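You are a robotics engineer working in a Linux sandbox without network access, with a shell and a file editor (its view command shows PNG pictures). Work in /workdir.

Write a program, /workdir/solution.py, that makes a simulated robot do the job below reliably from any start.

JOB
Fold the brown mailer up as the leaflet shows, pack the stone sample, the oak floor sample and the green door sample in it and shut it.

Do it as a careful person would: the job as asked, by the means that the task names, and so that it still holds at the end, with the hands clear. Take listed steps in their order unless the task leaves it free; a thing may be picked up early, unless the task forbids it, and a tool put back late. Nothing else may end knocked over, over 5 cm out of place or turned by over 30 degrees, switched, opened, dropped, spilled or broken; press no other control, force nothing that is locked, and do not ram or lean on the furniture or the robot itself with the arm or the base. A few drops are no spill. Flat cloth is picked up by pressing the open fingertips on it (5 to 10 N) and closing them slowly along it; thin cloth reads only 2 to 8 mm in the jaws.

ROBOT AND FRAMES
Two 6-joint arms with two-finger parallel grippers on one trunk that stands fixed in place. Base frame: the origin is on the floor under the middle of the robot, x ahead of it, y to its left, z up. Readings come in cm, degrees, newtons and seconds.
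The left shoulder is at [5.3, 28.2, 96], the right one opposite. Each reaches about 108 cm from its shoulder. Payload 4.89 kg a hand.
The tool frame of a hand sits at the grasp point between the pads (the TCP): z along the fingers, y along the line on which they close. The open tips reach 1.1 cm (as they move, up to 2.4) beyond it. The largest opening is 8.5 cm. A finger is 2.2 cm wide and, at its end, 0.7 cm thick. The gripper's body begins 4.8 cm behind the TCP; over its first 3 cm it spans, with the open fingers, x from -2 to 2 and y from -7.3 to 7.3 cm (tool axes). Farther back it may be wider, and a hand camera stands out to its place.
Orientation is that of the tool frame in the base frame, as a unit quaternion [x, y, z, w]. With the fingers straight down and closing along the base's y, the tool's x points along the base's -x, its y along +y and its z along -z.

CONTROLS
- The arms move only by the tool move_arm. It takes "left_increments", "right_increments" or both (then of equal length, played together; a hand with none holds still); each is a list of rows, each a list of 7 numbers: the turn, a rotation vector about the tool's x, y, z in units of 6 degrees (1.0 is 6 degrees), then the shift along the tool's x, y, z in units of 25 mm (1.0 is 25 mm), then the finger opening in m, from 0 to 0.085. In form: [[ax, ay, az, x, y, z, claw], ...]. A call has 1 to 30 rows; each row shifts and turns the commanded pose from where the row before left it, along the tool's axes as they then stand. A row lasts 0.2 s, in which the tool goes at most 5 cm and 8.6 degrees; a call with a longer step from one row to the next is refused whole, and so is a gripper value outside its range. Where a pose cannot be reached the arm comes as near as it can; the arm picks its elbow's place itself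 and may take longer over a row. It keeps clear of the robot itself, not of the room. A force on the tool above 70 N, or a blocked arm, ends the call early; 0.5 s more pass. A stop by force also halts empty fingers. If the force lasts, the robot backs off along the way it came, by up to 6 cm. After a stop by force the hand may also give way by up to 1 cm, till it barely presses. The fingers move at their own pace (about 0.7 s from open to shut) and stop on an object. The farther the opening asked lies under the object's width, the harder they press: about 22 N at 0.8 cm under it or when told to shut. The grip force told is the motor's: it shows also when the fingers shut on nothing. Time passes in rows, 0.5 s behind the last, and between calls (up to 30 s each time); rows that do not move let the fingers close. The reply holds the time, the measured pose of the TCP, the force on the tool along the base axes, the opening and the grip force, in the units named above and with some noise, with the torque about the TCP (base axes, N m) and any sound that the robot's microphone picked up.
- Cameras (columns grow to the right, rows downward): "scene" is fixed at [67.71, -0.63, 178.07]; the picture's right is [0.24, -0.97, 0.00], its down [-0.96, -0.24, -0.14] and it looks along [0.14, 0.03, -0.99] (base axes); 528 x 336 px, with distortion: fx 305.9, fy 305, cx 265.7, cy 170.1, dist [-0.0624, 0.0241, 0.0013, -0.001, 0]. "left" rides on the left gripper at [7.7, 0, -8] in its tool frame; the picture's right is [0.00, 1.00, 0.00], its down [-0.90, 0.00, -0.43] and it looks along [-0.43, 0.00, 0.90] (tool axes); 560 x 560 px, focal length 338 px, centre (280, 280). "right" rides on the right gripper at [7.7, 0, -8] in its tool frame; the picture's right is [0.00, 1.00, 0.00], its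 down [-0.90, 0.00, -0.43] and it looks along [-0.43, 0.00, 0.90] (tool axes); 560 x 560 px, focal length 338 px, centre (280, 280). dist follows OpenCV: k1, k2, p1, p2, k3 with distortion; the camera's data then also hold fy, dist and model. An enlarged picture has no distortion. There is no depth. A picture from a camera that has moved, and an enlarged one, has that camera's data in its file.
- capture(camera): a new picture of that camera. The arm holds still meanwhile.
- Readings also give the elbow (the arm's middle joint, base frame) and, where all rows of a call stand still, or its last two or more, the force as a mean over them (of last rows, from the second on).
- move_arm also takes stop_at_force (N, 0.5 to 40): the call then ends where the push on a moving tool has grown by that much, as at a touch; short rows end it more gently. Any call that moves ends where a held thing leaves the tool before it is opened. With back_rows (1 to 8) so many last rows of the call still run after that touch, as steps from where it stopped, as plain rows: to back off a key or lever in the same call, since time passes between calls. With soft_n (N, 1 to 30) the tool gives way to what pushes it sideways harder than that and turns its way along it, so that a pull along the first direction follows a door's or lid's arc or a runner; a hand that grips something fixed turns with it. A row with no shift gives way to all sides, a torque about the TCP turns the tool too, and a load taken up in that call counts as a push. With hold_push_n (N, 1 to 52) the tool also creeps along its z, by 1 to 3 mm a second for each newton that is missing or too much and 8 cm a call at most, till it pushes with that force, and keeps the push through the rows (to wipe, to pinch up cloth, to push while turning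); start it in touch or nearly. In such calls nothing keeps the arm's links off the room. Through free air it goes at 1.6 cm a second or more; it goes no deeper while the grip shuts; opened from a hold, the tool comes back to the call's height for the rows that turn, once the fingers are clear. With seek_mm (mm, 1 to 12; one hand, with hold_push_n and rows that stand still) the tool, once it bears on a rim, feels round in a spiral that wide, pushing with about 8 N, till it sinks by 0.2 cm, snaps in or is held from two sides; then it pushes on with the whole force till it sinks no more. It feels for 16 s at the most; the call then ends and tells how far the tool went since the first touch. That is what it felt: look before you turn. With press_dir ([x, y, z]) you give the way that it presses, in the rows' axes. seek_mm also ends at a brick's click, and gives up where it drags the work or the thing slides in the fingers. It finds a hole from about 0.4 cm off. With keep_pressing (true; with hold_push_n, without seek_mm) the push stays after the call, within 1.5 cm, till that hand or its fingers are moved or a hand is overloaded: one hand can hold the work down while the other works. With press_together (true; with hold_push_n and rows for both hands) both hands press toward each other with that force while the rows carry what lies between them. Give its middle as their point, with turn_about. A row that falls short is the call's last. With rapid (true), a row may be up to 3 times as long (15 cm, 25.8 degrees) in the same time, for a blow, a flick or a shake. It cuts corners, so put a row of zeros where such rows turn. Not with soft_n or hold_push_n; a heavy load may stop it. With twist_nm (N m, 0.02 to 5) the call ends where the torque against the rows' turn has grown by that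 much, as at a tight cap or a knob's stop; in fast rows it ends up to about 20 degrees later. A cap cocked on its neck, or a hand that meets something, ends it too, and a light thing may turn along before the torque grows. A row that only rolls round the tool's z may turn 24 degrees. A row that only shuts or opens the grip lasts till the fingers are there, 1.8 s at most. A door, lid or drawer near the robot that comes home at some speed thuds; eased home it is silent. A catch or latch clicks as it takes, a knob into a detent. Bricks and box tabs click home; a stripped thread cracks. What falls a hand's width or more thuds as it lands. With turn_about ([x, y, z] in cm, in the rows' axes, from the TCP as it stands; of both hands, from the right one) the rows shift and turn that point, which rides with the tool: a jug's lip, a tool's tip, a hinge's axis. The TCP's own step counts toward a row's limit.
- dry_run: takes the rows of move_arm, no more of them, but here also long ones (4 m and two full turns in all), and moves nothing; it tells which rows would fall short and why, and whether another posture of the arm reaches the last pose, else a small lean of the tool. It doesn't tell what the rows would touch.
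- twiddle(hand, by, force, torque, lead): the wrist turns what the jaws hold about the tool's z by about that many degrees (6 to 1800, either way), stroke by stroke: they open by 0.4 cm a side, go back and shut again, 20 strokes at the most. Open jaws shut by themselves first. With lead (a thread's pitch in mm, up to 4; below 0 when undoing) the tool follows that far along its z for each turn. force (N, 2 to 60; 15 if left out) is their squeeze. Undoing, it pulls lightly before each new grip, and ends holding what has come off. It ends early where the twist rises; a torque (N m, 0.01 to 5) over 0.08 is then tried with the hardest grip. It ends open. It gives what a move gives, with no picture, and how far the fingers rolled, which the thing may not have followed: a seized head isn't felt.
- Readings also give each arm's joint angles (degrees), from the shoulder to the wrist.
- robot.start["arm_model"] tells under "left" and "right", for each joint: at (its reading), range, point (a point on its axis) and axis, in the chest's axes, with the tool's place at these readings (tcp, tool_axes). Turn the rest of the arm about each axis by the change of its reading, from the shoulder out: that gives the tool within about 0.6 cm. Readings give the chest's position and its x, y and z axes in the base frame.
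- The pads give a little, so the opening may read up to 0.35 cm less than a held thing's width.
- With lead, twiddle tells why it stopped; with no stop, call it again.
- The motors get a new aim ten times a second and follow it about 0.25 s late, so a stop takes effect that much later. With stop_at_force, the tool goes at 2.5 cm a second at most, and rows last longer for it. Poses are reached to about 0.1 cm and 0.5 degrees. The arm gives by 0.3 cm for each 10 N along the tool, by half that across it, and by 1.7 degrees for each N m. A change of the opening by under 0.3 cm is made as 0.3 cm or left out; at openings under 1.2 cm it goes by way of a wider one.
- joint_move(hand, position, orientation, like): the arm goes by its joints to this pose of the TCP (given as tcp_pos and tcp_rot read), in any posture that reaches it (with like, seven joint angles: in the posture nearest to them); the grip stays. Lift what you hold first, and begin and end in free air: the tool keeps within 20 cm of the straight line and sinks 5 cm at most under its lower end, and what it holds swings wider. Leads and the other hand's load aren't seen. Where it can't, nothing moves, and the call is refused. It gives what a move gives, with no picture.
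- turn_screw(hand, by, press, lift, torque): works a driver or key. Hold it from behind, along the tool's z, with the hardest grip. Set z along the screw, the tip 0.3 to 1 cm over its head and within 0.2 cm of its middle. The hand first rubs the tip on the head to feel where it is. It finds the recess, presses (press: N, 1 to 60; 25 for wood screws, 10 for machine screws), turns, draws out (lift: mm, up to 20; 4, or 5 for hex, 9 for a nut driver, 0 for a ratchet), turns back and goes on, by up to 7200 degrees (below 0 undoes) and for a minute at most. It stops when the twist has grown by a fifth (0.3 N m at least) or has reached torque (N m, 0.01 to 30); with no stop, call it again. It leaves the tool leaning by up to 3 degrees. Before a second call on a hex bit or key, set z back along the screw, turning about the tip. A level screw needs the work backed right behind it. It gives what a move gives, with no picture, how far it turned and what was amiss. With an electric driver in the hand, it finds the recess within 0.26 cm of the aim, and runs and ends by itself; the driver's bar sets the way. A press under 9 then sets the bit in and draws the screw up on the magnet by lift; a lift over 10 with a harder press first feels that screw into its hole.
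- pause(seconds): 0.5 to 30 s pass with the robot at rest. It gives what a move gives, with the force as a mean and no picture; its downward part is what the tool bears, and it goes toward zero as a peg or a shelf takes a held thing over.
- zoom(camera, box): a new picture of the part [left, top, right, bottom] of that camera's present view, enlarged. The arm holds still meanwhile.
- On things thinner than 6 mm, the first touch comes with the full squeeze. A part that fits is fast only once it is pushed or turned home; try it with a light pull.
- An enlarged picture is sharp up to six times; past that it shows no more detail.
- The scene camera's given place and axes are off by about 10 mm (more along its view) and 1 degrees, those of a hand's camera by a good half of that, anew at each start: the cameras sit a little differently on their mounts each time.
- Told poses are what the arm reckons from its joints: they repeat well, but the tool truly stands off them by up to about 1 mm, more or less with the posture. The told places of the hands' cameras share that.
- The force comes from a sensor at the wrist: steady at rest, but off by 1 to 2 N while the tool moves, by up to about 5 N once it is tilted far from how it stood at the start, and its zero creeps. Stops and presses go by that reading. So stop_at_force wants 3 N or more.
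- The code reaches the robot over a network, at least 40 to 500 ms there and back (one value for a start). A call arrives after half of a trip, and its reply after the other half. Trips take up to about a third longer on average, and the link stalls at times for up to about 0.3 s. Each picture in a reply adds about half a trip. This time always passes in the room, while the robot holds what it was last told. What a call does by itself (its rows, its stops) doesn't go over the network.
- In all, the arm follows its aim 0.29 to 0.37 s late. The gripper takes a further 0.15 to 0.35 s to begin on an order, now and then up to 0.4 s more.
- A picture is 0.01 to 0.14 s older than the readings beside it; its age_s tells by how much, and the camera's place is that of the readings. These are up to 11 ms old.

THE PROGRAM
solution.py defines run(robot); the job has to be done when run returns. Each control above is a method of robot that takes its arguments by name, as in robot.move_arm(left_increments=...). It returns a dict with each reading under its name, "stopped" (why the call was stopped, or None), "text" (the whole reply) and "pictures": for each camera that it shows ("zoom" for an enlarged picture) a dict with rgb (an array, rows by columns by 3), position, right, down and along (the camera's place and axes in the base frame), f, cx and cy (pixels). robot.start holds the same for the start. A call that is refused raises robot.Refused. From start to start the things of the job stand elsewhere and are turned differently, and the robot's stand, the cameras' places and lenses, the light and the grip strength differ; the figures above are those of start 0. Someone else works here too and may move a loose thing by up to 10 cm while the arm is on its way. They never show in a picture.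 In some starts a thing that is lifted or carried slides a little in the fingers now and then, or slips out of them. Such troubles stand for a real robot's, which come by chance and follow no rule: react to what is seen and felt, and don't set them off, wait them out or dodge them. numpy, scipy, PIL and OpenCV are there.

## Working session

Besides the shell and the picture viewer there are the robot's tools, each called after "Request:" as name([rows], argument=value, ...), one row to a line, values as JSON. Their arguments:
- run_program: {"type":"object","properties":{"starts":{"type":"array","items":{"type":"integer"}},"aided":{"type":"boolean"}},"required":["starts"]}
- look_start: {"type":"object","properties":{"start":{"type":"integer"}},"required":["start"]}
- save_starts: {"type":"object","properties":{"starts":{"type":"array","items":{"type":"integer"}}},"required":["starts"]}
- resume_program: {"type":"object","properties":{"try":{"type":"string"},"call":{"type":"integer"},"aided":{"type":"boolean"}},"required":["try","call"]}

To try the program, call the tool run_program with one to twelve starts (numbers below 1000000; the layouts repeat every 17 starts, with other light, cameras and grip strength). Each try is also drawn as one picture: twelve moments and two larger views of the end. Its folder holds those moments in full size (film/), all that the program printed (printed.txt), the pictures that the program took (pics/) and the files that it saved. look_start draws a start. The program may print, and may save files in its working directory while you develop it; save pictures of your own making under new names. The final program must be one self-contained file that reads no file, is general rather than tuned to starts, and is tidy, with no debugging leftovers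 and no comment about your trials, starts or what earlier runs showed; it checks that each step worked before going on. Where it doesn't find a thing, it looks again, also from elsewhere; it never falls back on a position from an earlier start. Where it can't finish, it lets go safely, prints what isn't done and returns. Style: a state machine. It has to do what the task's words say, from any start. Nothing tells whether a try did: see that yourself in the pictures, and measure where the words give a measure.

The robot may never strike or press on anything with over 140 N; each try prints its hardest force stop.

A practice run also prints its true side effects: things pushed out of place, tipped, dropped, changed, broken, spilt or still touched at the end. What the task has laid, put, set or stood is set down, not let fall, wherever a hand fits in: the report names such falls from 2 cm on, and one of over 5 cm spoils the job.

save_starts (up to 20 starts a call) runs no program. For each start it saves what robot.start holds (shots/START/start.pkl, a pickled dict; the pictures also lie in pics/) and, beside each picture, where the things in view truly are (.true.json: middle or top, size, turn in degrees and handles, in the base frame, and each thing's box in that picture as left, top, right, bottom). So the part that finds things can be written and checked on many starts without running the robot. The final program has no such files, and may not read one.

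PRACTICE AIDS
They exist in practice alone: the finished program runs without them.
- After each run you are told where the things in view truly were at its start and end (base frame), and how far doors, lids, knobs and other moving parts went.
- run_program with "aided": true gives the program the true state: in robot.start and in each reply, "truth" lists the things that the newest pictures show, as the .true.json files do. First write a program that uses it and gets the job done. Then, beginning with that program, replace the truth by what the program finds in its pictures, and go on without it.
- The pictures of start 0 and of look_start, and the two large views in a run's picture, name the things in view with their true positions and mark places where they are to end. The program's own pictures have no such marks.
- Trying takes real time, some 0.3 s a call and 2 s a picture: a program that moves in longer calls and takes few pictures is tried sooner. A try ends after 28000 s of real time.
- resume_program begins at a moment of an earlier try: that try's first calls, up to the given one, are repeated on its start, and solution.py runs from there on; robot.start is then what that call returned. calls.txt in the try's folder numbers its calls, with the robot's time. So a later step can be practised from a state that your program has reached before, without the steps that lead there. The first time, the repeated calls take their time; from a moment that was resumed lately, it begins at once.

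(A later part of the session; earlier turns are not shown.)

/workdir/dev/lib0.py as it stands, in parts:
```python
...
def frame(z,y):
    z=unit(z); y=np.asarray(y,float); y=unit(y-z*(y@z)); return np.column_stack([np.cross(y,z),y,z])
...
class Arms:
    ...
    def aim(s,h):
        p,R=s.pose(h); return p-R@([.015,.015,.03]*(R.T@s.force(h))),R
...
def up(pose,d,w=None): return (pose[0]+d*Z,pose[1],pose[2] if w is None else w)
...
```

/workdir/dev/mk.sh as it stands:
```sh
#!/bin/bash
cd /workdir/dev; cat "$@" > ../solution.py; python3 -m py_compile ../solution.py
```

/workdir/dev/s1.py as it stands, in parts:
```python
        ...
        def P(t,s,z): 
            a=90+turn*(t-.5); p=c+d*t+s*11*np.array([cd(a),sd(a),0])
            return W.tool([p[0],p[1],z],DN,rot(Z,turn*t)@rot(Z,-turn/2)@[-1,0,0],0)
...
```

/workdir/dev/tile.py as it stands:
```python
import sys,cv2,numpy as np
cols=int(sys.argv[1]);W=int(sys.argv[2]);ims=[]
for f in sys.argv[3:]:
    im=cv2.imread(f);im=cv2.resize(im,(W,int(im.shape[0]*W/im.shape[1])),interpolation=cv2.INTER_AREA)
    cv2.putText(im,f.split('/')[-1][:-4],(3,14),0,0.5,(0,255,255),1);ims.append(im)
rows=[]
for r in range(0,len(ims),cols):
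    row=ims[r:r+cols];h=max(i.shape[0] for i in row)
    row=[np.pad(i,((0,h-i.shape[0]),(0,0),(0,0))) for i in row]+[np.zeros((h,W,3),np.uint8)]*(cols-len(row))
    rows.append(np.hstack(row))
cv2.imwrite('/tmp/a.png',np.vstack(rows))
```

View /tmp/a.png

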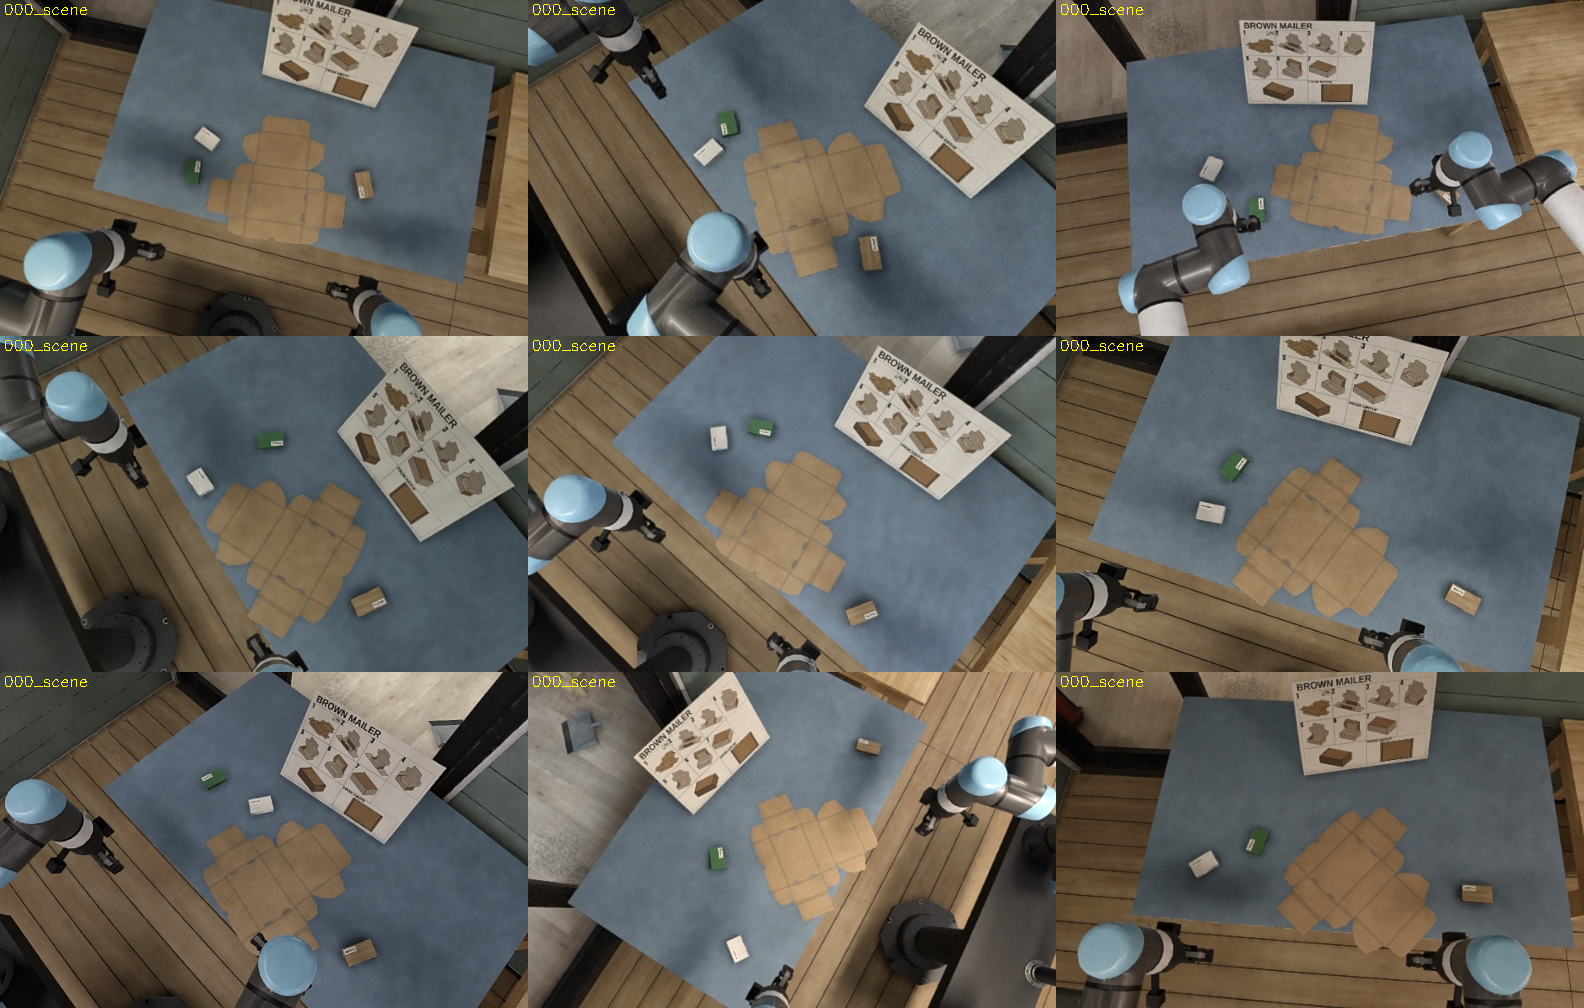

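```bash
cd /workdir; python - <<'EOF'
import json,glob,pickle,numpy as np
for i in range(17):
    T={}
    for f in glob.glob(f'shots/{i}/pics/*.true.json'):
        d=json.load(open(f)); d=d if isinstance(d,list) else d.get('things',d)
        for t in d: T[t['name']]=t
    s=pickle.load(open(f'shots/{i}/start.pkl','rb'))
    m=T['brown mailer']; P=s['pictures']['scene']
    print(i,m['centre'],m['yaw'],m.get('size'),'|',*[f"{n[:3]}{T[n]['centre'][:2]}{T[n]['yaw']:.0f}" for n in ('stone sample','oak floor sample','green door sample') if n in T],'cam',P['position'].round(),round(P['f']),'L',np.round(s['left_tcp_pos']),'R',np.round(s['right_tcp_pos']))
print(sorted(T)); print(T['stone sample']); print(T['brown mailer inside'])
EOF
```

```text
0 [72.8, -2.3, 74.1] -83.0 [19.6, 12.3, 0.3] | sto[88.5, 26.2]67 oak[86.1, -29.5]-157 gre[76.3, 27.8]8 cam [ 68.  -1. 178.] 306 L [ 55.  26. 107.] R [ 55. -26.  97.]
1 [76.2, -2.9, 74.1] -113.0 [19.6, 12.3, 0.3] | sto[63.9, 22.8]-173 oak[81.3, -29.1]57 gre[74.0, 27.2]-114 cam [ 56. -27. 178.] 380 L [ 61.  30. 107.] R [ 54. -15. 103.]
2 [74.0, 6.9, 74.1] -111.0 [19.6, 12.3, 0.3] | sto[89.3, 48.1]148 oak[68.1, -26.8]-146 gre[72.6, 34.9]-4 cam [ 38.  22. 208.] 425 L [ 60.  39. 106.] R [ 62. -14. 103.]
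3 [78.9, -15.4, 74.1] 26.0 [19.6, 12.3, 0.3] | sto[64.4, 20.1]92 oak[85.8, -35.0]-10 gre[89.7, 20.4]-28 cam [ 60. -23. 178.] 369 L [ 52.  20. 102.] R [ 56. -32. 104.]
4 [73.4, -2.8, 74.1] -80.0 [19.6, 12.3, 0.3] | sto[86.9, 33.2]-132 oak[73.7, -37.6]-30 gre[98.5, 25.0]-62 cam [ 72. -12. 179.] 336 L [ 56.  21. 101.] R [ 56. -26. 100.]
5 [78.2, 18.2, 74.1] 160.0 [19.6, 12.3, 0.3] | sto[75.3, 43.5]95 oak[73.2, -31.2]78 gre[90.2, 41.8]-17 cam [ 68.   7. 183.] 383 L [ 53.  43. 105.] R [ 60. -10. 106.]
6 [77.6, 9.9, 74.1] -136.0 [19.6, 12.3, 0.3] | sto[73.2, 28.3]-165 oak[80.9, -30.9]96 gre[82.4, 40.7]27 cam [ 52. -14. 174.] 393 L [ 55.  40. 106.] R [ 54. -15.  98.]
7 [75.1, 7.2, 74.1] -101.0 [19.6, 12.3, 0.3] | sto[95.7, 27.4]147 oak[82.5, -25.5]154 gre[91.5, 46.0]167 cam [ 61.  -8. 174.] 330 L [52. 36. 98.] R [ 64. -11.  99.]
8 [82.9, 4.2, 74.1] 140.0 [19.6, 12.3, 0.3] | sto[75.4, 36.4]-27 oak[78.4, -30.6]-3 gre[94.4, 37.8]28 cam [ 56. -12. 178.] 336 L [ 69.  36. 104.] R [ 55. -12.  99.]
9 [81.7, 1.7, 74.1] 145.0 [19.6, 12.3, 0.3] | sto[65.1, 29.6]36 oak[85.9, -32.7]92 gre[83.4, 27.9]-105 cam [ 62.  23. 184.] 384 L [ 58.  35. 103.] R [ 66. -24. 107.]
10 [81.3, 5.4, 74.1] 142.0 [19.6, 12.3, 0.3] | sto[81.6, 43.1]145 oak[78.1, -46.1]14 gre[104.3, 20.6]-51 cam [ 73.  25. 189.] 322 L [ 67.  42. 106.] R [ 53. -18. 103.]
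11 [86.3, -6.3, 74.1] 139.0 [19.6, 12.3, 0.3] | sto[83.9, 36.3]128 oak[80.7, -45.6]90 gre[92.3, 21.0]166 cam [ 59.  -3. 179.] 358 L [ 58.  27. 101.] R [ 60. -26. 102.]
12 [72.5, 1.1, 74.1] -77.0 [19.6, 12.3, 0.3] | sto[72.2, 45.8]-94 oak[71.8, -33.2]102 gre[70.8, 29.9]170 cam [ 46.  -4. 213.] 425 L [ 69.  36. 104.] R [ 59. -17. 106.]
13 [74.1, -3.9, 74.1] -74.0 [19.6, 12.3, 0.3] | sto[68.9, 23.4]-40 oak[65.9, -34.3]129 gre[91.9, 21.8]-116 cam [ 69. -22. 176.] 321 L [59. 24. 97.] R [ 60. -27. 102.]
14 [88.9, 8.2, 74.1] 101.0 [19.6, 12.3, 0.3] | sto[67.0, 38.3]35 oak[72.9, -37.1]125 gre[77.8, 42.3]27 cam [ 64.  11. 188.] 425 L [ 62.  36. 104.] R [ 57. -20.  98.]
15 [73.9, 0.6, 74.1] -86.0 [19.6, 12.3, 0.3] | sto[79.5, 30.4]-42 oak[71.9, -32.7]68 gre[92.8, 36.1]-94 cam [ 57. -11. 210.] 425 L [ 57.  25. 102.] R [ 67. -19. 100.]
16 [73.0, 0.2, 74.1] -95.0 [19.6, 12.3, 0.3] | sto[63.1, 21.6]104 oak[85.8, -41.2]-120 gre[81.0, 33.9]-46 cam [ 62.  28. 178.] 289 L [ 62.  32. 106.] R [ 70. -22. 100.]
['brown mailer', 'brown mailer back wall', 'brown mailer front wall', 'brown mailer inside', 'brown mailer left front ear', 'brown mailer left inner wall', 'brown mailer left wall top', 'brown mailer right back ear', 'brown mailer right front ear', 'brown mailer right inner wall', 'brown mailer right lid wing', 'brown mailer right outer wall', 'brown mailer right wall top', 'green door sample', 'oak floor sample', 'stone sample']
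{'name': 'stone sample', 'centre': [63.1, 21.6, 74.9], 'size': [7.5, 5.0, 1.8], 'yaw': 104.0, 'tilt': 0, 'foot_top_z': [74.0, 75.8], 'box': [147, 166, 228, 228]}
{'name': 'brown mailer inside', 'top': [73.4, 0.2, 74.3], 'size': [15.2, 9.6], 'yaw': -95.0}
```

Request:
save_starts(starts=[17,18,19,20,21,22,23,24,25,26,27,28,29,30,31,32,33])

```text
shots/17: start.pkl, pics/000_scene.true.json, pics/000_right.true.json, pics/000_left.true.json
shots/18: start.pkl, pics/000_scene.true.json, pics/000_right.true.json, pics/000_left.true.json
shots/19: start.pkl, pics/000_scene.true.json, pics/000_right.true.json, pics/000_left.true.json
shots/20: start.pkl, pics/000_scene.true.json, pics/000_right.true.json, pics/000_left.true.json
shots/21: start.pkl, pics/000_scene.true.json, pics/000_right.true.json, pics/000_left.true.json
shots/22: start.pkl, pics/000_scene.true.json, pics/000_right.true.json, pics/000_left.true.json
shots/23: start.pkl, pics/000_scene.true.json, pics/000_right.true.json, pics/000_left.true.json
shots/24: start.pkl, pics/000_scene.true.json, pics/000_right.true.json, pics/000_left.true.json
shots/25: start.pkl, pics/000_scene.true.json, pics/000_right.true.json, pics/000_left.true.json
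shots/26: start.pkl, pics/000_scene.true.json, pics/000_right.true.json, pics/000_left.true.json
shots/27: start.pkl, pics/000_scene.true.json, pics/000_right.true.json, pics/000_left.true.json
shots/28: start.pkl, pics/000_scene.true.json, pics/000_right.true.json, pics/000_left.true.json
shots/29: start.pkl, pics/000_scene.true.json, pics/000_right.true.json, pics/000_left.true.json
shots/30: start.pkl, pics/000_scene.true.json, pics/000_right.true.json, pics/000_left.true.json
shots/31: start.pkl, pics/000_scene.true.json, pics/000_right.true.json, pics/000_left.true.json
shots/32: start.pkl, pics/000_scene.true.json, pics/000_right.true.json, pics/000_left.true.json
shots/33: start.pkl, pics/000_scene.true.json, pics/000_right.true.json, pics/000_left.true.json
```

```bash
cd /workdir; python - <<'EOF'
import json,glob,pickle,numpy as np
for i in range(17,34,3):
    T={}
    for f in glob.glob(f'shots/{i}/pics/*.true.json'):
        d=json.load(open(f)); d=d if isinstance(d,list) else d.get('things',d)
        for t in d: T[t['name']]=t
    s=pickle.load(open(f'shots/{i}/start.pkl','rb'))
    m=T['brown mailer']; P=s['pictures']['scene']
    print(i,i%17,m['centre'],m['yaw'],'|',*[f"{n[:3]}{T[n]['centre'][:2]}{T[n]['yaw']:.0f}" for n in ('stone sample','oak floor sample','green door sample') if n in T],'cam',P['position'].round(),round(P['f']),'L',np.round(s['left_tcp_pos']),'R',np.round(s['right_tcp_pos']))
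EOF
python dev/tile.py 4 396 $(for i in $(seq 17 32); do ls shots/$i/pics/*scene.png; done)
```

```text
17 0 [72.8, -2.3, 74.1] -83.0 | sto[88.5, 26.2]67 oak[86.1, -29.5]-157 gre[76.3, 27.8]8 cam [ 70.   4. 178.] 303 L [ 61.  27. 105.] R [ 69. -28. 104.]
20 3 [78.9, -15.4, 74.1] 26.0 | sto[64.4, 20.1]92 oak[85.8, -35.0]-10 gre[89.7, 20.4]-28 cam [ 65. -31. 176.] 367 L [ 60.  16. 101.] R [ 55. -30. 103.]
23 6 [77.6, 9.9, 74.1] -136.0 | sto[73.2, 28.3]-165 oak[80.9, -30.9]96 gre[82.4, 40.7]27 cam [ 69.   5. 179.] 363 L [60. 32. 98.] R [ 55. -13. 107.]
26 9 [81.7, 1.7, 74.1] 145.0 | sto[65.1, 29.6]36 oak[85.9, -32.7]92 gre[83.4, 27.9]-105 cam [ 54.   8. 185.] 310 L [ 60.  33. 107.] R [ 66. -23. 102.]
29 12 [72.5, 1.1, 74.1] -77.0 | sto[72.2, 45.8]-94 oak[71.8, -33.2]102 gre[70.8, 29.9]170 cam [ 58.  -3. 180.] 345 L [ 55.  31. 102.] R [ 56. -20. 106.]
32 15 [73.9, 0.6, 74.1] -86.0 | sto[79.5, 30.4]-42 oak[71.9, -32.7]68 gre[92.8, 36.1]-94 cam [ 74. -21. 175.] 299 L [56. 23. 99.] R [ 69. -23.  98.]
```

View /tmp/a.png

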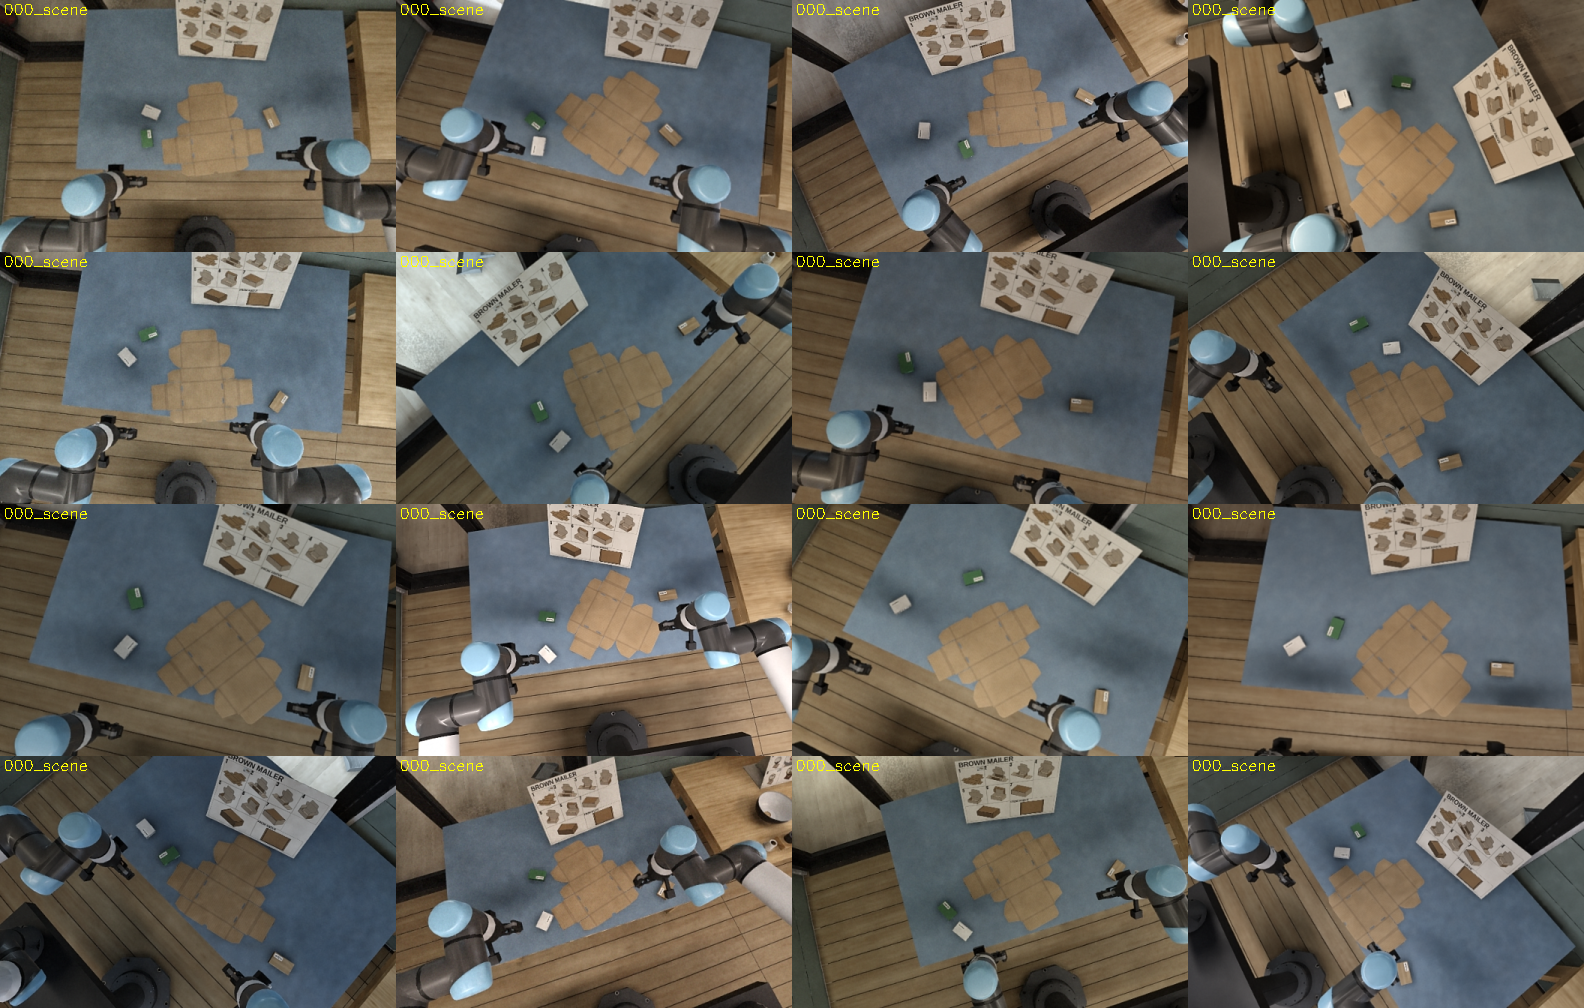

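```bash
cd /workdir; cat dev/e2.py dev/e3.py; ls runs/029_start14 runs/029_start14/pics | head -20; grep -n "def run" -A22 runs/029_start14/solution.py 2>/dev/null | head -40
```

```text
def run(robot):
    A=Arms(robot); A.angles('scene'); B=box_of(A)
    zl=[sd(30),0,-cd(30)]
    L=lambda x,y,z:B.tool([x,y,z],zl,[0,-1,0],0)
    dn=[0,0,-1]
    R=lambda x,y,z:B.tool([x,y,z],dn,[0,-1,0],0)
    A.go(left=[L(3,2,10),L(3,2,1.)],right=[R(3,-14.2,10),R(3,-14.2,1)])
    pd=A.cmd['left'][1].T@-Z
    A.go(left=[L(3,2,1.)]*3,hold_push_n=35,keep_pressing=True,press_dir=pd.tolist())
    A.go(right=[R(3,-14.2,-.5)],v=.2,stop_at_force=4)
    z=B.tip(A.pose('right'))[2]
    for N in (12,20):
        A.go(right=[R(3,-14.2,2),R(3,-14.2,z)],v=1)
        A.go(right=[R(3,-13.6,z)])
        for k in range(6):
            A.go(right=[R(3,B.tip(A.cmd['right'])[1]+.15,z)],free=False)
            if -B.vec(A.force('right'))[1]>N: break
        y=B.tip(A.cmd['right'])[1]
        A.go(right=[R(3,y+6.3*(1-cd(a)),z+6.3*sd(a)) for a in (8,16,24,32,40,48,56,62)],v=2,free=False); rep(A,B,'lift')
        if A.truth['front wall']['now']>10: break
    def back():
        p=B.tip(A.pose('right')); 
        A.go(right=[R(3,p[1],max(p[2],4.5)),R(3,-9,7),R(3,-14,7)] if p[1]>-7 else [R(3,-14.5,p[2])],v=1.5); rep(A,B,'  back')
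    back()
    if A.truth['front wall']['now']<5: return
    A.go(left=[L(3,2,4),L(-15,4,4),L(-15,4,1)])
    A.go(left=[L(-15,4,1.)]*3,hold_push_n=35,keep_pressing=True,press_dir=pd.tolist())
    R=lambda x,y,z:B.tool([x-7,y,z],dn,[0,-1,0],0)
    for th in (75,90,90,110,130,150,165,178):
        if th<=90: way=[R(3,-14,.7),R(3,-11.5,.7),R(3,-10,2),R(3,-6.15-1.25-6.25*cd(th),2.5)]
        else: way=[R(3,-14,2.5),R(3,-10,2.5),R(3,-7.3,3.5)]+[R(3,-6.15-1.1-4*cd(a)-.15*sd(a),.15+4*sd(a)-.15*cd(a)) for a in list(range(90,th,10))+[th]]
        A.go(right=way,v=1); rep(A,B,th)
        back()
    robot.pause(seconds=30); A.angles()
def run(robot):
    t0=time.time()
    A=Arms(robot); B=box_of(A); dn=[0,0,-1]
    R=lambda x,y,z:B.tool([x,y,z],dn,[0,-1,0],0)
    rep(A,B); print(time.time()-t0)
    for T in (10,30):
        A.go(right=[R(-3,-11,3.5),R(-3,-7.3,3.5)]+[R(-3,-6.15-1.1-4*cd(a)-.15*sd(a),.15+4*sd(a)-.15*cd(a)) for a in range(90,141,10)],v=2); rep(A,B)
        robot.pause(seconds=T); A.note(robot.pause(seconds=.5)); rep(A,B,T)
        A.go(right=[R(-3,-9,7),R(-3,-12,7)]); rep(A,B,' back'); print(time.time()-t0)
    A.note(robot.pause(seconds=10)); rep(A,B,' 10 s later')
    B=box_of(A); th=A.truth['front wall']['now']
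    Hh=np.array([9.5,-6.15-3.5*cd(th),0])
    def P(phi,w,z=3.0):
        d=np.array([-sd(phi/2),cd(phi/2),0]); c=Hh+d*(min(4.2,w/2*np.tan(np.radians(min(phi,170)/2)) if w>3 else 4.2)-1.4)
        return B.tool(c+[0,0,z],dn,-d,w)
    p=P(0,6); q=(p[0]-B.R[:,1]*1.5,p[1],6)
    A.go(right=[(q[0]+5*Z,q[1],6),q,q,q,p]); rep(A,B)
    A.go(right=[P(a,6) for a in range(20,111,15)]); rep(A,B)
    for phi,w in ((130,4),(150,2.5),(170,1.3),(180,.7)):
        A.go(right=[P(phi,w)]*2); rep(A,B,w); 
    print(A.last['right_gripper_width'],A.last['right_finger_force']); robot.capture(camera='right')
    A.go(right=[P(150,4),P(120,7),P(90,8),P(90,8),P(90,8,9)]); rep(A,B)
    A.note(robot.pause(seconds=5)); rep(A,B);robot.capture(camera='right'); print(time.time()-t0)
runs/029_start14:
calls.txt
film
film.png
pics
printed.txt
solution.py

runs/029_start14/pics:
033_scene.json
033_scene.png
062_scene.json
062_scene.png
063_right.json
063_right.png
265:def run(robot):
266-    global SHOW; SHOW=['right']
267-    A=Arms(robot); A.angles('scene'); B=box_of(A); n=s=1; hp='right'; hh='left'
268-    A.cmd[hh]=A.aim(hh)
269-    W=lambda t,g=0:on_wall(B,n,s,t,g,x=1.5,r=5.4,L=np.interp(t,[130,160],[50,36]),az=80)
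270-    for t in (135,145,155,163,170,176):
271-        A.go(right=[W(t)],v=.8,a=5,free=False); rep(A,B,t)
272-        if np.linalg.norm(A.force(hp))>48: break
273-    for k in range(2):
274-        A.note(robot.pause(seconds=2)); rep(A,B,'hold')
275-    A.go(right=[W(t) for t in (160,140,120)]+[on_wall(B,n,s,t) for t in (100,85,70)],v=1,free=False); rep(A,B,'off')
276-    A.go(right=[slanted(B,[n*5,s*21,10],25,azim(n,s,75))]); back_off(A,hh,9*Z); rep(A,B,'off'); B=box_of(A)
277-    if abs(B.o[0]-62.3)>.6: return
278-    front(A,1,[67,4]); A.angles('right')
```

```bash
mkdir -p /workdir/src; cd /workdir/src
cat > p1_core.py <<'EOF'
"""Folds a mailer from its flat blank, packs three samples in it and shuts it.

Lengths are in cm, angles in degrees and forces in newtons. The mailer's own frame lies under the
middle of its base, with x along the front wall, y toward the lid and z up. `side` is +1 for the
mailer's right and -1 for its left.
"""
from collections import Counter, namedtuple

import cv2
import numpy as np
from scipy.spatial.transform import Rotation

X, Y, Z = np.eye(3)
SIDES = {1: 'right', -1: 'left'}
HANDS = ('left', 'right')


class Trouble(Exception):
    """A step did not go as planned."""


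# ---------------------------------------------------------------------------------------- geometry

def sin(angle):
    return np.sin(np.radians(angle))


def cos(angle):
    return np.cos(np.radians(angle))


def wrap(angle, period=360):
    return (angle + period / 2) % period - period / 2


def unit(vector):
    return np.asarray(vector, float) / np.linalg.norm(vector)


def heading(azimuth):
    return np.array([cos(azimuth), sin(azimuth), 0.0])


def rotation(axis, angle):
    cross = np.array([[0, -axis[2], axis[1]], [axis[2], 0, -axis[0]], [-axis[1], axis[0], 0]])
    return np.eye(3) + sin(angle) * cross + (1 - cos(angle)) * cross @ cross


def leaning(lean, azimuth):
    """Finger and camera directions of a hand whose wrist leans toward the azimuth."""
    out = heading(azimuth)
    return -sin(lean) * out - cos(lean) * Z, cos(lean) * out - sin(lean) * Z


PAD_WIDTH, PAD_THICKNESS = 2.2, 0.75


def tip_reach(opening):
    """How far the fingertips stand beyond the TCP."""
    return np.sqrt(5.75 ** 2 - (opening / 2 - 0.57) ** 2) - 3.41


class Pose(namedtuple('Pose', 'point axes opening')):
    """Place of the TCP, axes of the tool and opening of the jaws."""

    def moved(self, shift):
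        return self._replace(point=self.point + shift)

    def raised(self, height):
        return self.moved(height * Z)

    def backed(self, distance):
        return self.moved(-distance * self.axes[:, 2])

    def opened(self, opening):
        return self._replace(opening=opening)

    def turned(self, centre, axis, angle):
        turn = rotation(axis, angle)
        return Pose(centre + turn @ (self.point - centre), turn @ self.axes, self.opening)


class Frame:
    """An upright frame on the table."""

    def __init__(self, origin, yaw):
        self.origin, self.yaw = np.array(origin, float), wrap(yaw)
        self.axes = rotation(Z, yaw)

    def point(self, local):
        return self.origin + np.asarray(local, float) @ self.axes.T

    def local(self, point):
        return (point - self.origin) @ self.axes

    def toward(self, other, share):
        return Frame(self.origin + share * (other.origin - self.origin),
                     self.yaw + share * wrap(other.yaw - self.yaw))

    def hand(self, tip, along, camera, opening=0.0):
        """The pose with the middle of the fingertips at `tip`."""
        z = unit(along)
        y = unit(np.cross(z, camera))
        axes = self.axes @ np.column_stack([np.cross(y, z), y, z])
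        return Pose(self.point(tip) - tip_reach(opening) * axes[:, 2], axes, opening)

    def finger(self, contact, normal, along, camera):
        """The pose in which the shut fingers touch a face with that normal at `contact`."""
        y = unit(np.cross(along, camera))
        x = np.cross(y, along)
        corner = sum(half * np.clip(axis @ normal / 0.15, -1, 1) * axis
                     for axis, half in ((x, PAD_WIDTH / 2), (y, PAD_THICKNESS)))
        return self.hand(contact + corner, along, camera)


# -------------------------------------------------------------------------------------------- arms

class Arms:
    """Moves both hands along lists of poses and keeps the newest readings."""

    GIVE = np.array([0.015, 0.015, 0.03])

    def __init__(self, robot):
        self.robot, self.reading = robot, robot.start
        self.aim = {hand: self.pose(hand) for hand in HANDS}
        self.clicks = 0

    def pose(self, hand):
        return Pose(np.array(self.reading[hand + '_tcp_pos'], float),
                    Rotation.from_quat(self.reading[hand + '_tcp_rot']).as_matrix(),
                    float(np.clip(self.width(hand), 0, 8.5)))

    def tip(self, hand):
        pose = self.pose(hand)
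        return pose.point + tip_reach(pose.opening) * pose.axes[:, 2]

    def width(self, hand):
        return self.reading[hand + '_gripper_width']

    def force(self, hand):
        return np.array(self.reading[hand + '_wrist_force'], float)

    def call(self, control, **arguments):
        try:
            self.reading = getattr(self.robot, control)(**arguments)
        except self.robot.Refused as refusal:
            raise Trouble(f'a move was refused ({refusal})') from None
        self.clicks += str(self.reading.get('heard')).count('click')

    def wait(self, seconds):
        self.call('pause', seconds=seconds)

    def resync(self, hand):
        """Works out where a hand is aimed from where it is and how far its load bends it."""
        pose = self.pose(hand)
        give = pose.axes @ (self.GIVE * (self.force(hand) @ pose.axes))
        self.aim[hand] = Pose(pose.point - give, pose.axes, self.aim[hand].opening)

    @staticmethod
    def row(start, end):
        turn = Rotation.from_matrix(start.axes.T @ end.axes).as_rotvec(degrees=True)
        shift = (end.point - start.point) @ start.axes
        return [float(value) for value in (*turn / 6, *shift / 2.5, end.opening / 100)]

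    def spread(self, ways, step, turn):
        """Cuts the ways into equally many poses that lie at most a step and a turn apart."""
        length = max(len(way) for way in ways.values())
        tracks = {hand: [self.aim[hand]] for hand in ways}
        for index in range(length):
            legs, count = {}, 1
            for hand, way in ways.items():
                start, end = tracks[hand][-1], way[min(index, len(way) - 1)]
                twist = Rotation.from_matrix(start.axes.T @ end.axes).as_rotvec()
                legs[hand] = start, end, twist
                count = max(count, np.linalg.norm(end.point - start.point) / step,
                            np.degrees(np.linalg.norm(twist)) / turn)
            count = int(np.ceil(count - 1e-6))
            for hand, (start, end, twist) in legs.items():
                for share in np.arange(1, count + 1) / count:
                    tracks[hand].append(Pose(
                        start.point + share * (end.point - start.point),
                        start.axes @ Rotation.from_rotvec(share * twist).as_matrix(), end.opening))
        return tracks

    def move(self, ways, step=4.0, turn=8.0, loaded=False, touch=False, **options):
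        """Takes each hand along its way. With `touch`, a stop by force is expected and returned."""
        for hand in ways:
            if not loaded and np.linalg.norm(self.force(hand)) < 3.5:
                self.aim[hand] = self.pose(hand).opened(self.aim[hand].opening)
        tracks = self.spread(ways, step, turn)
        count = len(next(iter(tracks.values()))) - 1
        for first in range(0, count, 30):
            last = min(count, first + 30)
            rows = {hand + '_increments': [self.row(*track[i:i + 2]) for i in range(first, last)]
                    for hand, track in tracks.items()}
            self.call('move_arm', **rows, **options)
            self.aim.update({hand: track[last] for hand, track in tracks.items()})
            stopped = self.reading['stopped']
            if stopped:
                for hand in HANDS:
                    self.resync(hand)
                if touch and 'left the' not in stopped:
                    return True
                raise Trouble(stopped)
            self.confirm_arrival(tracks, loaded, 'hold_push_n' in options)
        return False

    def confirm_arrival(self, hands, loaded, creeping):
        late = [hand for hand in hands if not creeping
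                and np.linalg.norm(self.pose(hand).point - self.aim[hand].point)
                > (3.5 if loaded else 1.5) + np.linalg.norm(self.force(hand)) / 20]
        late += [key for key, told in self.reading.items() if 'out of reach' in key and told]
        if late or creeping:
            for hand in hands:
                self.resync(hand)
        if late:
            raise Trouble(f'a hand fell short ({late[0]})')

    def feel(self, ways, **options):
        """A slow move for the last stretch toward things, which ends at any unforeseen contact."""
        self.move(ways, stop_at_force=14, **options)

    def grip(self, hand, opening, rows=1):
        self.move({hand: [self.aim[hand].opened(opening)] * rows}, loaded=True)

    def press(self, hands, force, rows=3, keep=True):
        """Presses straight down; several hands must point down."""
        options = {'press_dir': (-Z @ self.aim[hands[0]].axes).tolist()} if len(hands) == 1 else {}
        self.move({hand: [self.aim[hand]] * rows for hand in hands}, loaded=True,
                  hold_push_n=force, keep_pressing=keep, **options)

    def lift_off(self, hands, height):
        self.move({hand: [self.aim[hand].raised(height)] for hand in hands}, loaded=True)

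    def reaches(self, hand, pose):
        reply = self.robot.dry_run(**{hand + '_increments': [self.row(self.aim[hand], pose)]})
        return 'short' not in reply['text']
EOF
cat > p2_model.py <<'EOF'


# ------------------------------------------------------------------------------------- the things

CARD = 0.3
BASE_X, BASE_Y, WALL = 9.82, 6.15, 6.31
LID_X, LID_LENGTH = 8.72, 11.97
BLANK_MIDDLE = np.array([0.0, 6.0, 0.0])
SAMPLES = {'stone sample': (7.5, 5.0, 1.8), 'oak floor sample': (9.0, 5.0, 1.6),
           'green door sample': (8.0, 5.0, 1.6)}

Panel = namedtuple('Panel', 'parent crease axis outline')


def cut_blank():
    """The panels of the flat blank, each with the crease by which it hangs on its parent."""
    def panel(parent, crease, axis, outline, mirror=(1, 1)):
        points = np.array(outline) * mirror
        return Panel(parent, np.array([*crease, CARD / 2]), axis,
                     np.column_stack([points, np.full(len(points), CARD / 2)]))

    def both_halves(half):
        return half + [(-x, y) for x, y in reversed(half)]

    def strip(near, far, half_near, half_far):
        return [(near, -half_near), (far, -half_far), (far, half_far), (near, half_near)]

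    ear = [(9.5, 6.35), (14.7, 6.35), (15.1, 6.75), (15.1, 10.6), (13.1, 11.9), (9.5, 12.2)]
    wing = [(8.72, 12.7), (10, 12.95), (11.3, 13.85), (12.7, 15.45), (13.97, 17.95), (13.97, 21.75),
            (8.72, 23.55)]
    panels = {
        'base': panel(None, (0, 0), X, both_halves([(9.82, -6.15), (9.82, 6.15)])),
        'front wall': panel('base', (0, -6.15), -X, both_halves([(9.5, -6.15), (9.5, -12.4)])),
        'back wall': panel('base', (0, 6.15), X, both_halves([(9.5, 6.15), (9.5, 12.46)])),
        'lid': panel('back wall', (0, 12.46), X, both_halves([(8.72, 12.46), (8.72, 24.43)])),
        'tuck flap': panel('lid', (0, 24.43), X,
                           both_halves([(8.2, 24.43), (8.2, 28.3), (7.6, 29.6), (6.4, 30.1)])),
    }
    for side, name in SIDES.items():
        for part, parent, x, outline, end in (
                ('back ear', 'back wall', 9.5, ear, 1),
                ('front ear', 'front wall', 9.5, ear, -1),
                ('lid wing', 'lid', 8.72, wing, 1),
                ('outer wall', 'base', 9.82, strip(9.82, 16.13, 6.2, 6.2), 1),
                ('wall top', f'{name} outer wall', 16.13, strip(16.13, 16.8, 6.2, 6.2), 1),
                ('inner wall', f'{name} wall top', 16.8, strip(16.8, 22.8, 5.85, 5.55), 1)):
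            panels[f'{name} {part}'] = panel(parent, (side * x, 0), -side * Y, outline, (side, end))
    return panels


PANELS = cut_blank()


def placements(frame, folds):
    """Turn and shift that take each panel from the flat blank to its place in the room."""
    placed = {None: (frame.axes, frame.origin)}
    for name, panel in PANELS.items():
        turn, shift = placed[panel.parent]
        fold = rotation(panel.axis, folds.get(name, 0))
        placed[name] = turn @ fold, turn @ (panel.crease - fold @ panel.crease) + shift
    del placed[None]
    return placed


def outlines(frame, folds):
    return [PANELS[name].outline @ turn.T + shift
            for name, (turn, shift) in placements(frame, folds).items()]
EOF
cat > /tmp/col.py <<'EOF'
import pickle,json,numpy as np,cv2,glob
for i in range(0,34,2):
    s=pickle.load(open(f'/workdir/shots/{i}/start.pkl','rb'))
    out=[]
    im=s['pictures']['scene']['rgb'].astype(float); S=im.sum(-1)+10
    w=(im[...,0]-im[...,2])/S; g=(im[...,1]-(im[...,0]+im[...,2])/2)/S
    m=(w<-.03)&(S>120); tw,tg=np.median(w[m]),np.median(g[m])
    d=json.load(open(f'/workdir/shots/{i}/pics/000_scene.true.json')); d=d if isinstance(d,list) else d['things']
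    for n in ('brown mailer lid','stone sample','oak floor sample','green door sample'):
        for t in d:
            if t['name']==n:
                l,tp,r,b=t['box']; cx,cy=(l+r)//2,(tp+b)//2; sl=np.s_[cy-4:cy+5,cx-4:cx+5]
                out.append(f"{n[:3]} {np.median(w[sl])-tw:.2f} {np.median(g[sl])-tg:+.2f} {np.median(S[sl])/np.median(S[m]):.1f}")
    hs=[]
    for c in ('left','right'):
        im=s['pictures'][c]['rgb'].astype(float); S2=im.sum(-1)+10; w2=(im[...,0]-im[...,2])/S2; m2=(w2<-.03)&(S2>120); hs.append(round(float(np.median(w2[m2])),2))
    print(i,f'tab {tw:.2f} {tg:+.2f} sd {w[m].std():.3f} S{np.median(S[m]):.0f}',' | '.join(out),hs)
EOF
python /tmp/col.py
```

```text
0 tab -0.06 +0.01 sd 0.016 S299 sto 0.11 -0.00 1.8 | oak 0.22 +0.00 1.1 | gre 0.09 +0.13 0.6 [-0.06, -0.07]
2 tab -0.08 +0.00 sd 0.013 S308 sto 0.11 -0.00 1.5 | oak 0.15 +0.00 1.5 | gre 0.08 +0.12 0.8 [-0.04, -0.09]
4 tab -0.08 +0.00 sd 0.011 S359 sto 0.10 -0.00 1.6 | oak 0.22 +0.01 1.0 | gre 0.07 +0.12 0.8 [-0.07, -0.06]
6 tab -0.10 +0.00 sd 0.012 S269 sto 0.11 -0.00 1.7 | oak 0.24 +0.01 1.1 | gre 0.09 +0.14 0.7 [-0.08, -0.05]
8 tab -0.09 -0.00 sd 0.013 S324 bro 0.24 +0.01 1.1 | sto 0.11 -0.00 1.9 | oak 0.23 +0.01 1.0 | gre 0.08 +0.13 0.6 [-0.07, -0.09]
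10 tab -0.06 +0.00 sd 0.012 S365 bro 0.22 +0.00 1.3 | sto 0.10 -0.00 1.9 | oak 0.21 +0.00 0.9 | gre 0.07 +0.13 0.7 [-0.09, -0.06]
12 tab -0.04 +0.00 sd 0.012 S389 sto 0.09 -0.00 1.8 | oak 0.19 +0.00 1.3 | gre 0.07 +0.11 0.9 [-0.05, -0.06]
14 tab -0.09 +0.01 sd 0.013 S280 bro 0.25 +0.00 1.2 | sto 0.12 -0.00 2.0 | oak 0.24 +0.00 1.0 | gre 0.09 +0.14 0.7 [-0.1, -0.1]
16 tab -0.07 +0.01 sd 0.017 S251 sto 0.11 -0.00 2.1 | oak 0.23 +0.00 1.2 | gre 0.09 +0.14 0.8 [-0.07, -0.04]
18 tab -0.08 +0.00 sd 0.014 S293 sto 0.12 -0.00 2.1 | oak 0.23 +0.00 1.2 | gre 0.09 +0.14 0.6 [-0.06, -0.06]
20 tab -0.04 +0.01 sd 0.011 S311 bro 0.22 -0.00 1.3 | sto 0.10 -0.01 2.1 | oak 0.22 -0.00 1.2 | gre 0.09 +0.14 0.5 [-0.06, -0.07]
22 tab -0.11 +0.01 sd 0.020 S271 bro 0.26 +0.01 1.2 | sto 0.11 -0.00 1.5 | oak 0.24 +0.01 1.2 | gre 0.09 +0.14 0.7 [-0.06, -0.08]
24 tab -0.08 +0.01 sd 0.011 S266 sto 0.11 -0.00 1.9 | oak 0.24 +0.01 1.1 | gre 0.09 +0.14 0.7 [-0.09, -0.08]
26 tab -0.08 -0.00 sd 0.014 S351 bro 0.23 +0.00 1.3 | sto 0.10 +0.00 2.1 | oak 0.24 +0.01 1.1 | gre 0.09 +0.14 0.6 [-0.11, -0.07]
28 tab -0.06 +0.00 sd 0.006 S324 bro 0.22 +0.00 1.2 | sto 0.10 -0.00 1.9 | oak 0.21 +0.00 1.1 | gre 0.08 +0.12 0.8 [-0.06, -0.08]
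30 tab -0.07 +0.00 sd 0.015 S310 sto 0.10 -0.00 2.1 | oak 0.18 -0.00 0.5 | gre 0.09 +0.12 0.7 [-0.05, -0.06]
32 tab -0.10 -0.00 sd 0.020 S307 sto 0.12 +0.00 1.5 | oak 0.22 +0.01 1.4 | gre 0.08 +0.13 0.7 [-0.12, -0.12]
```

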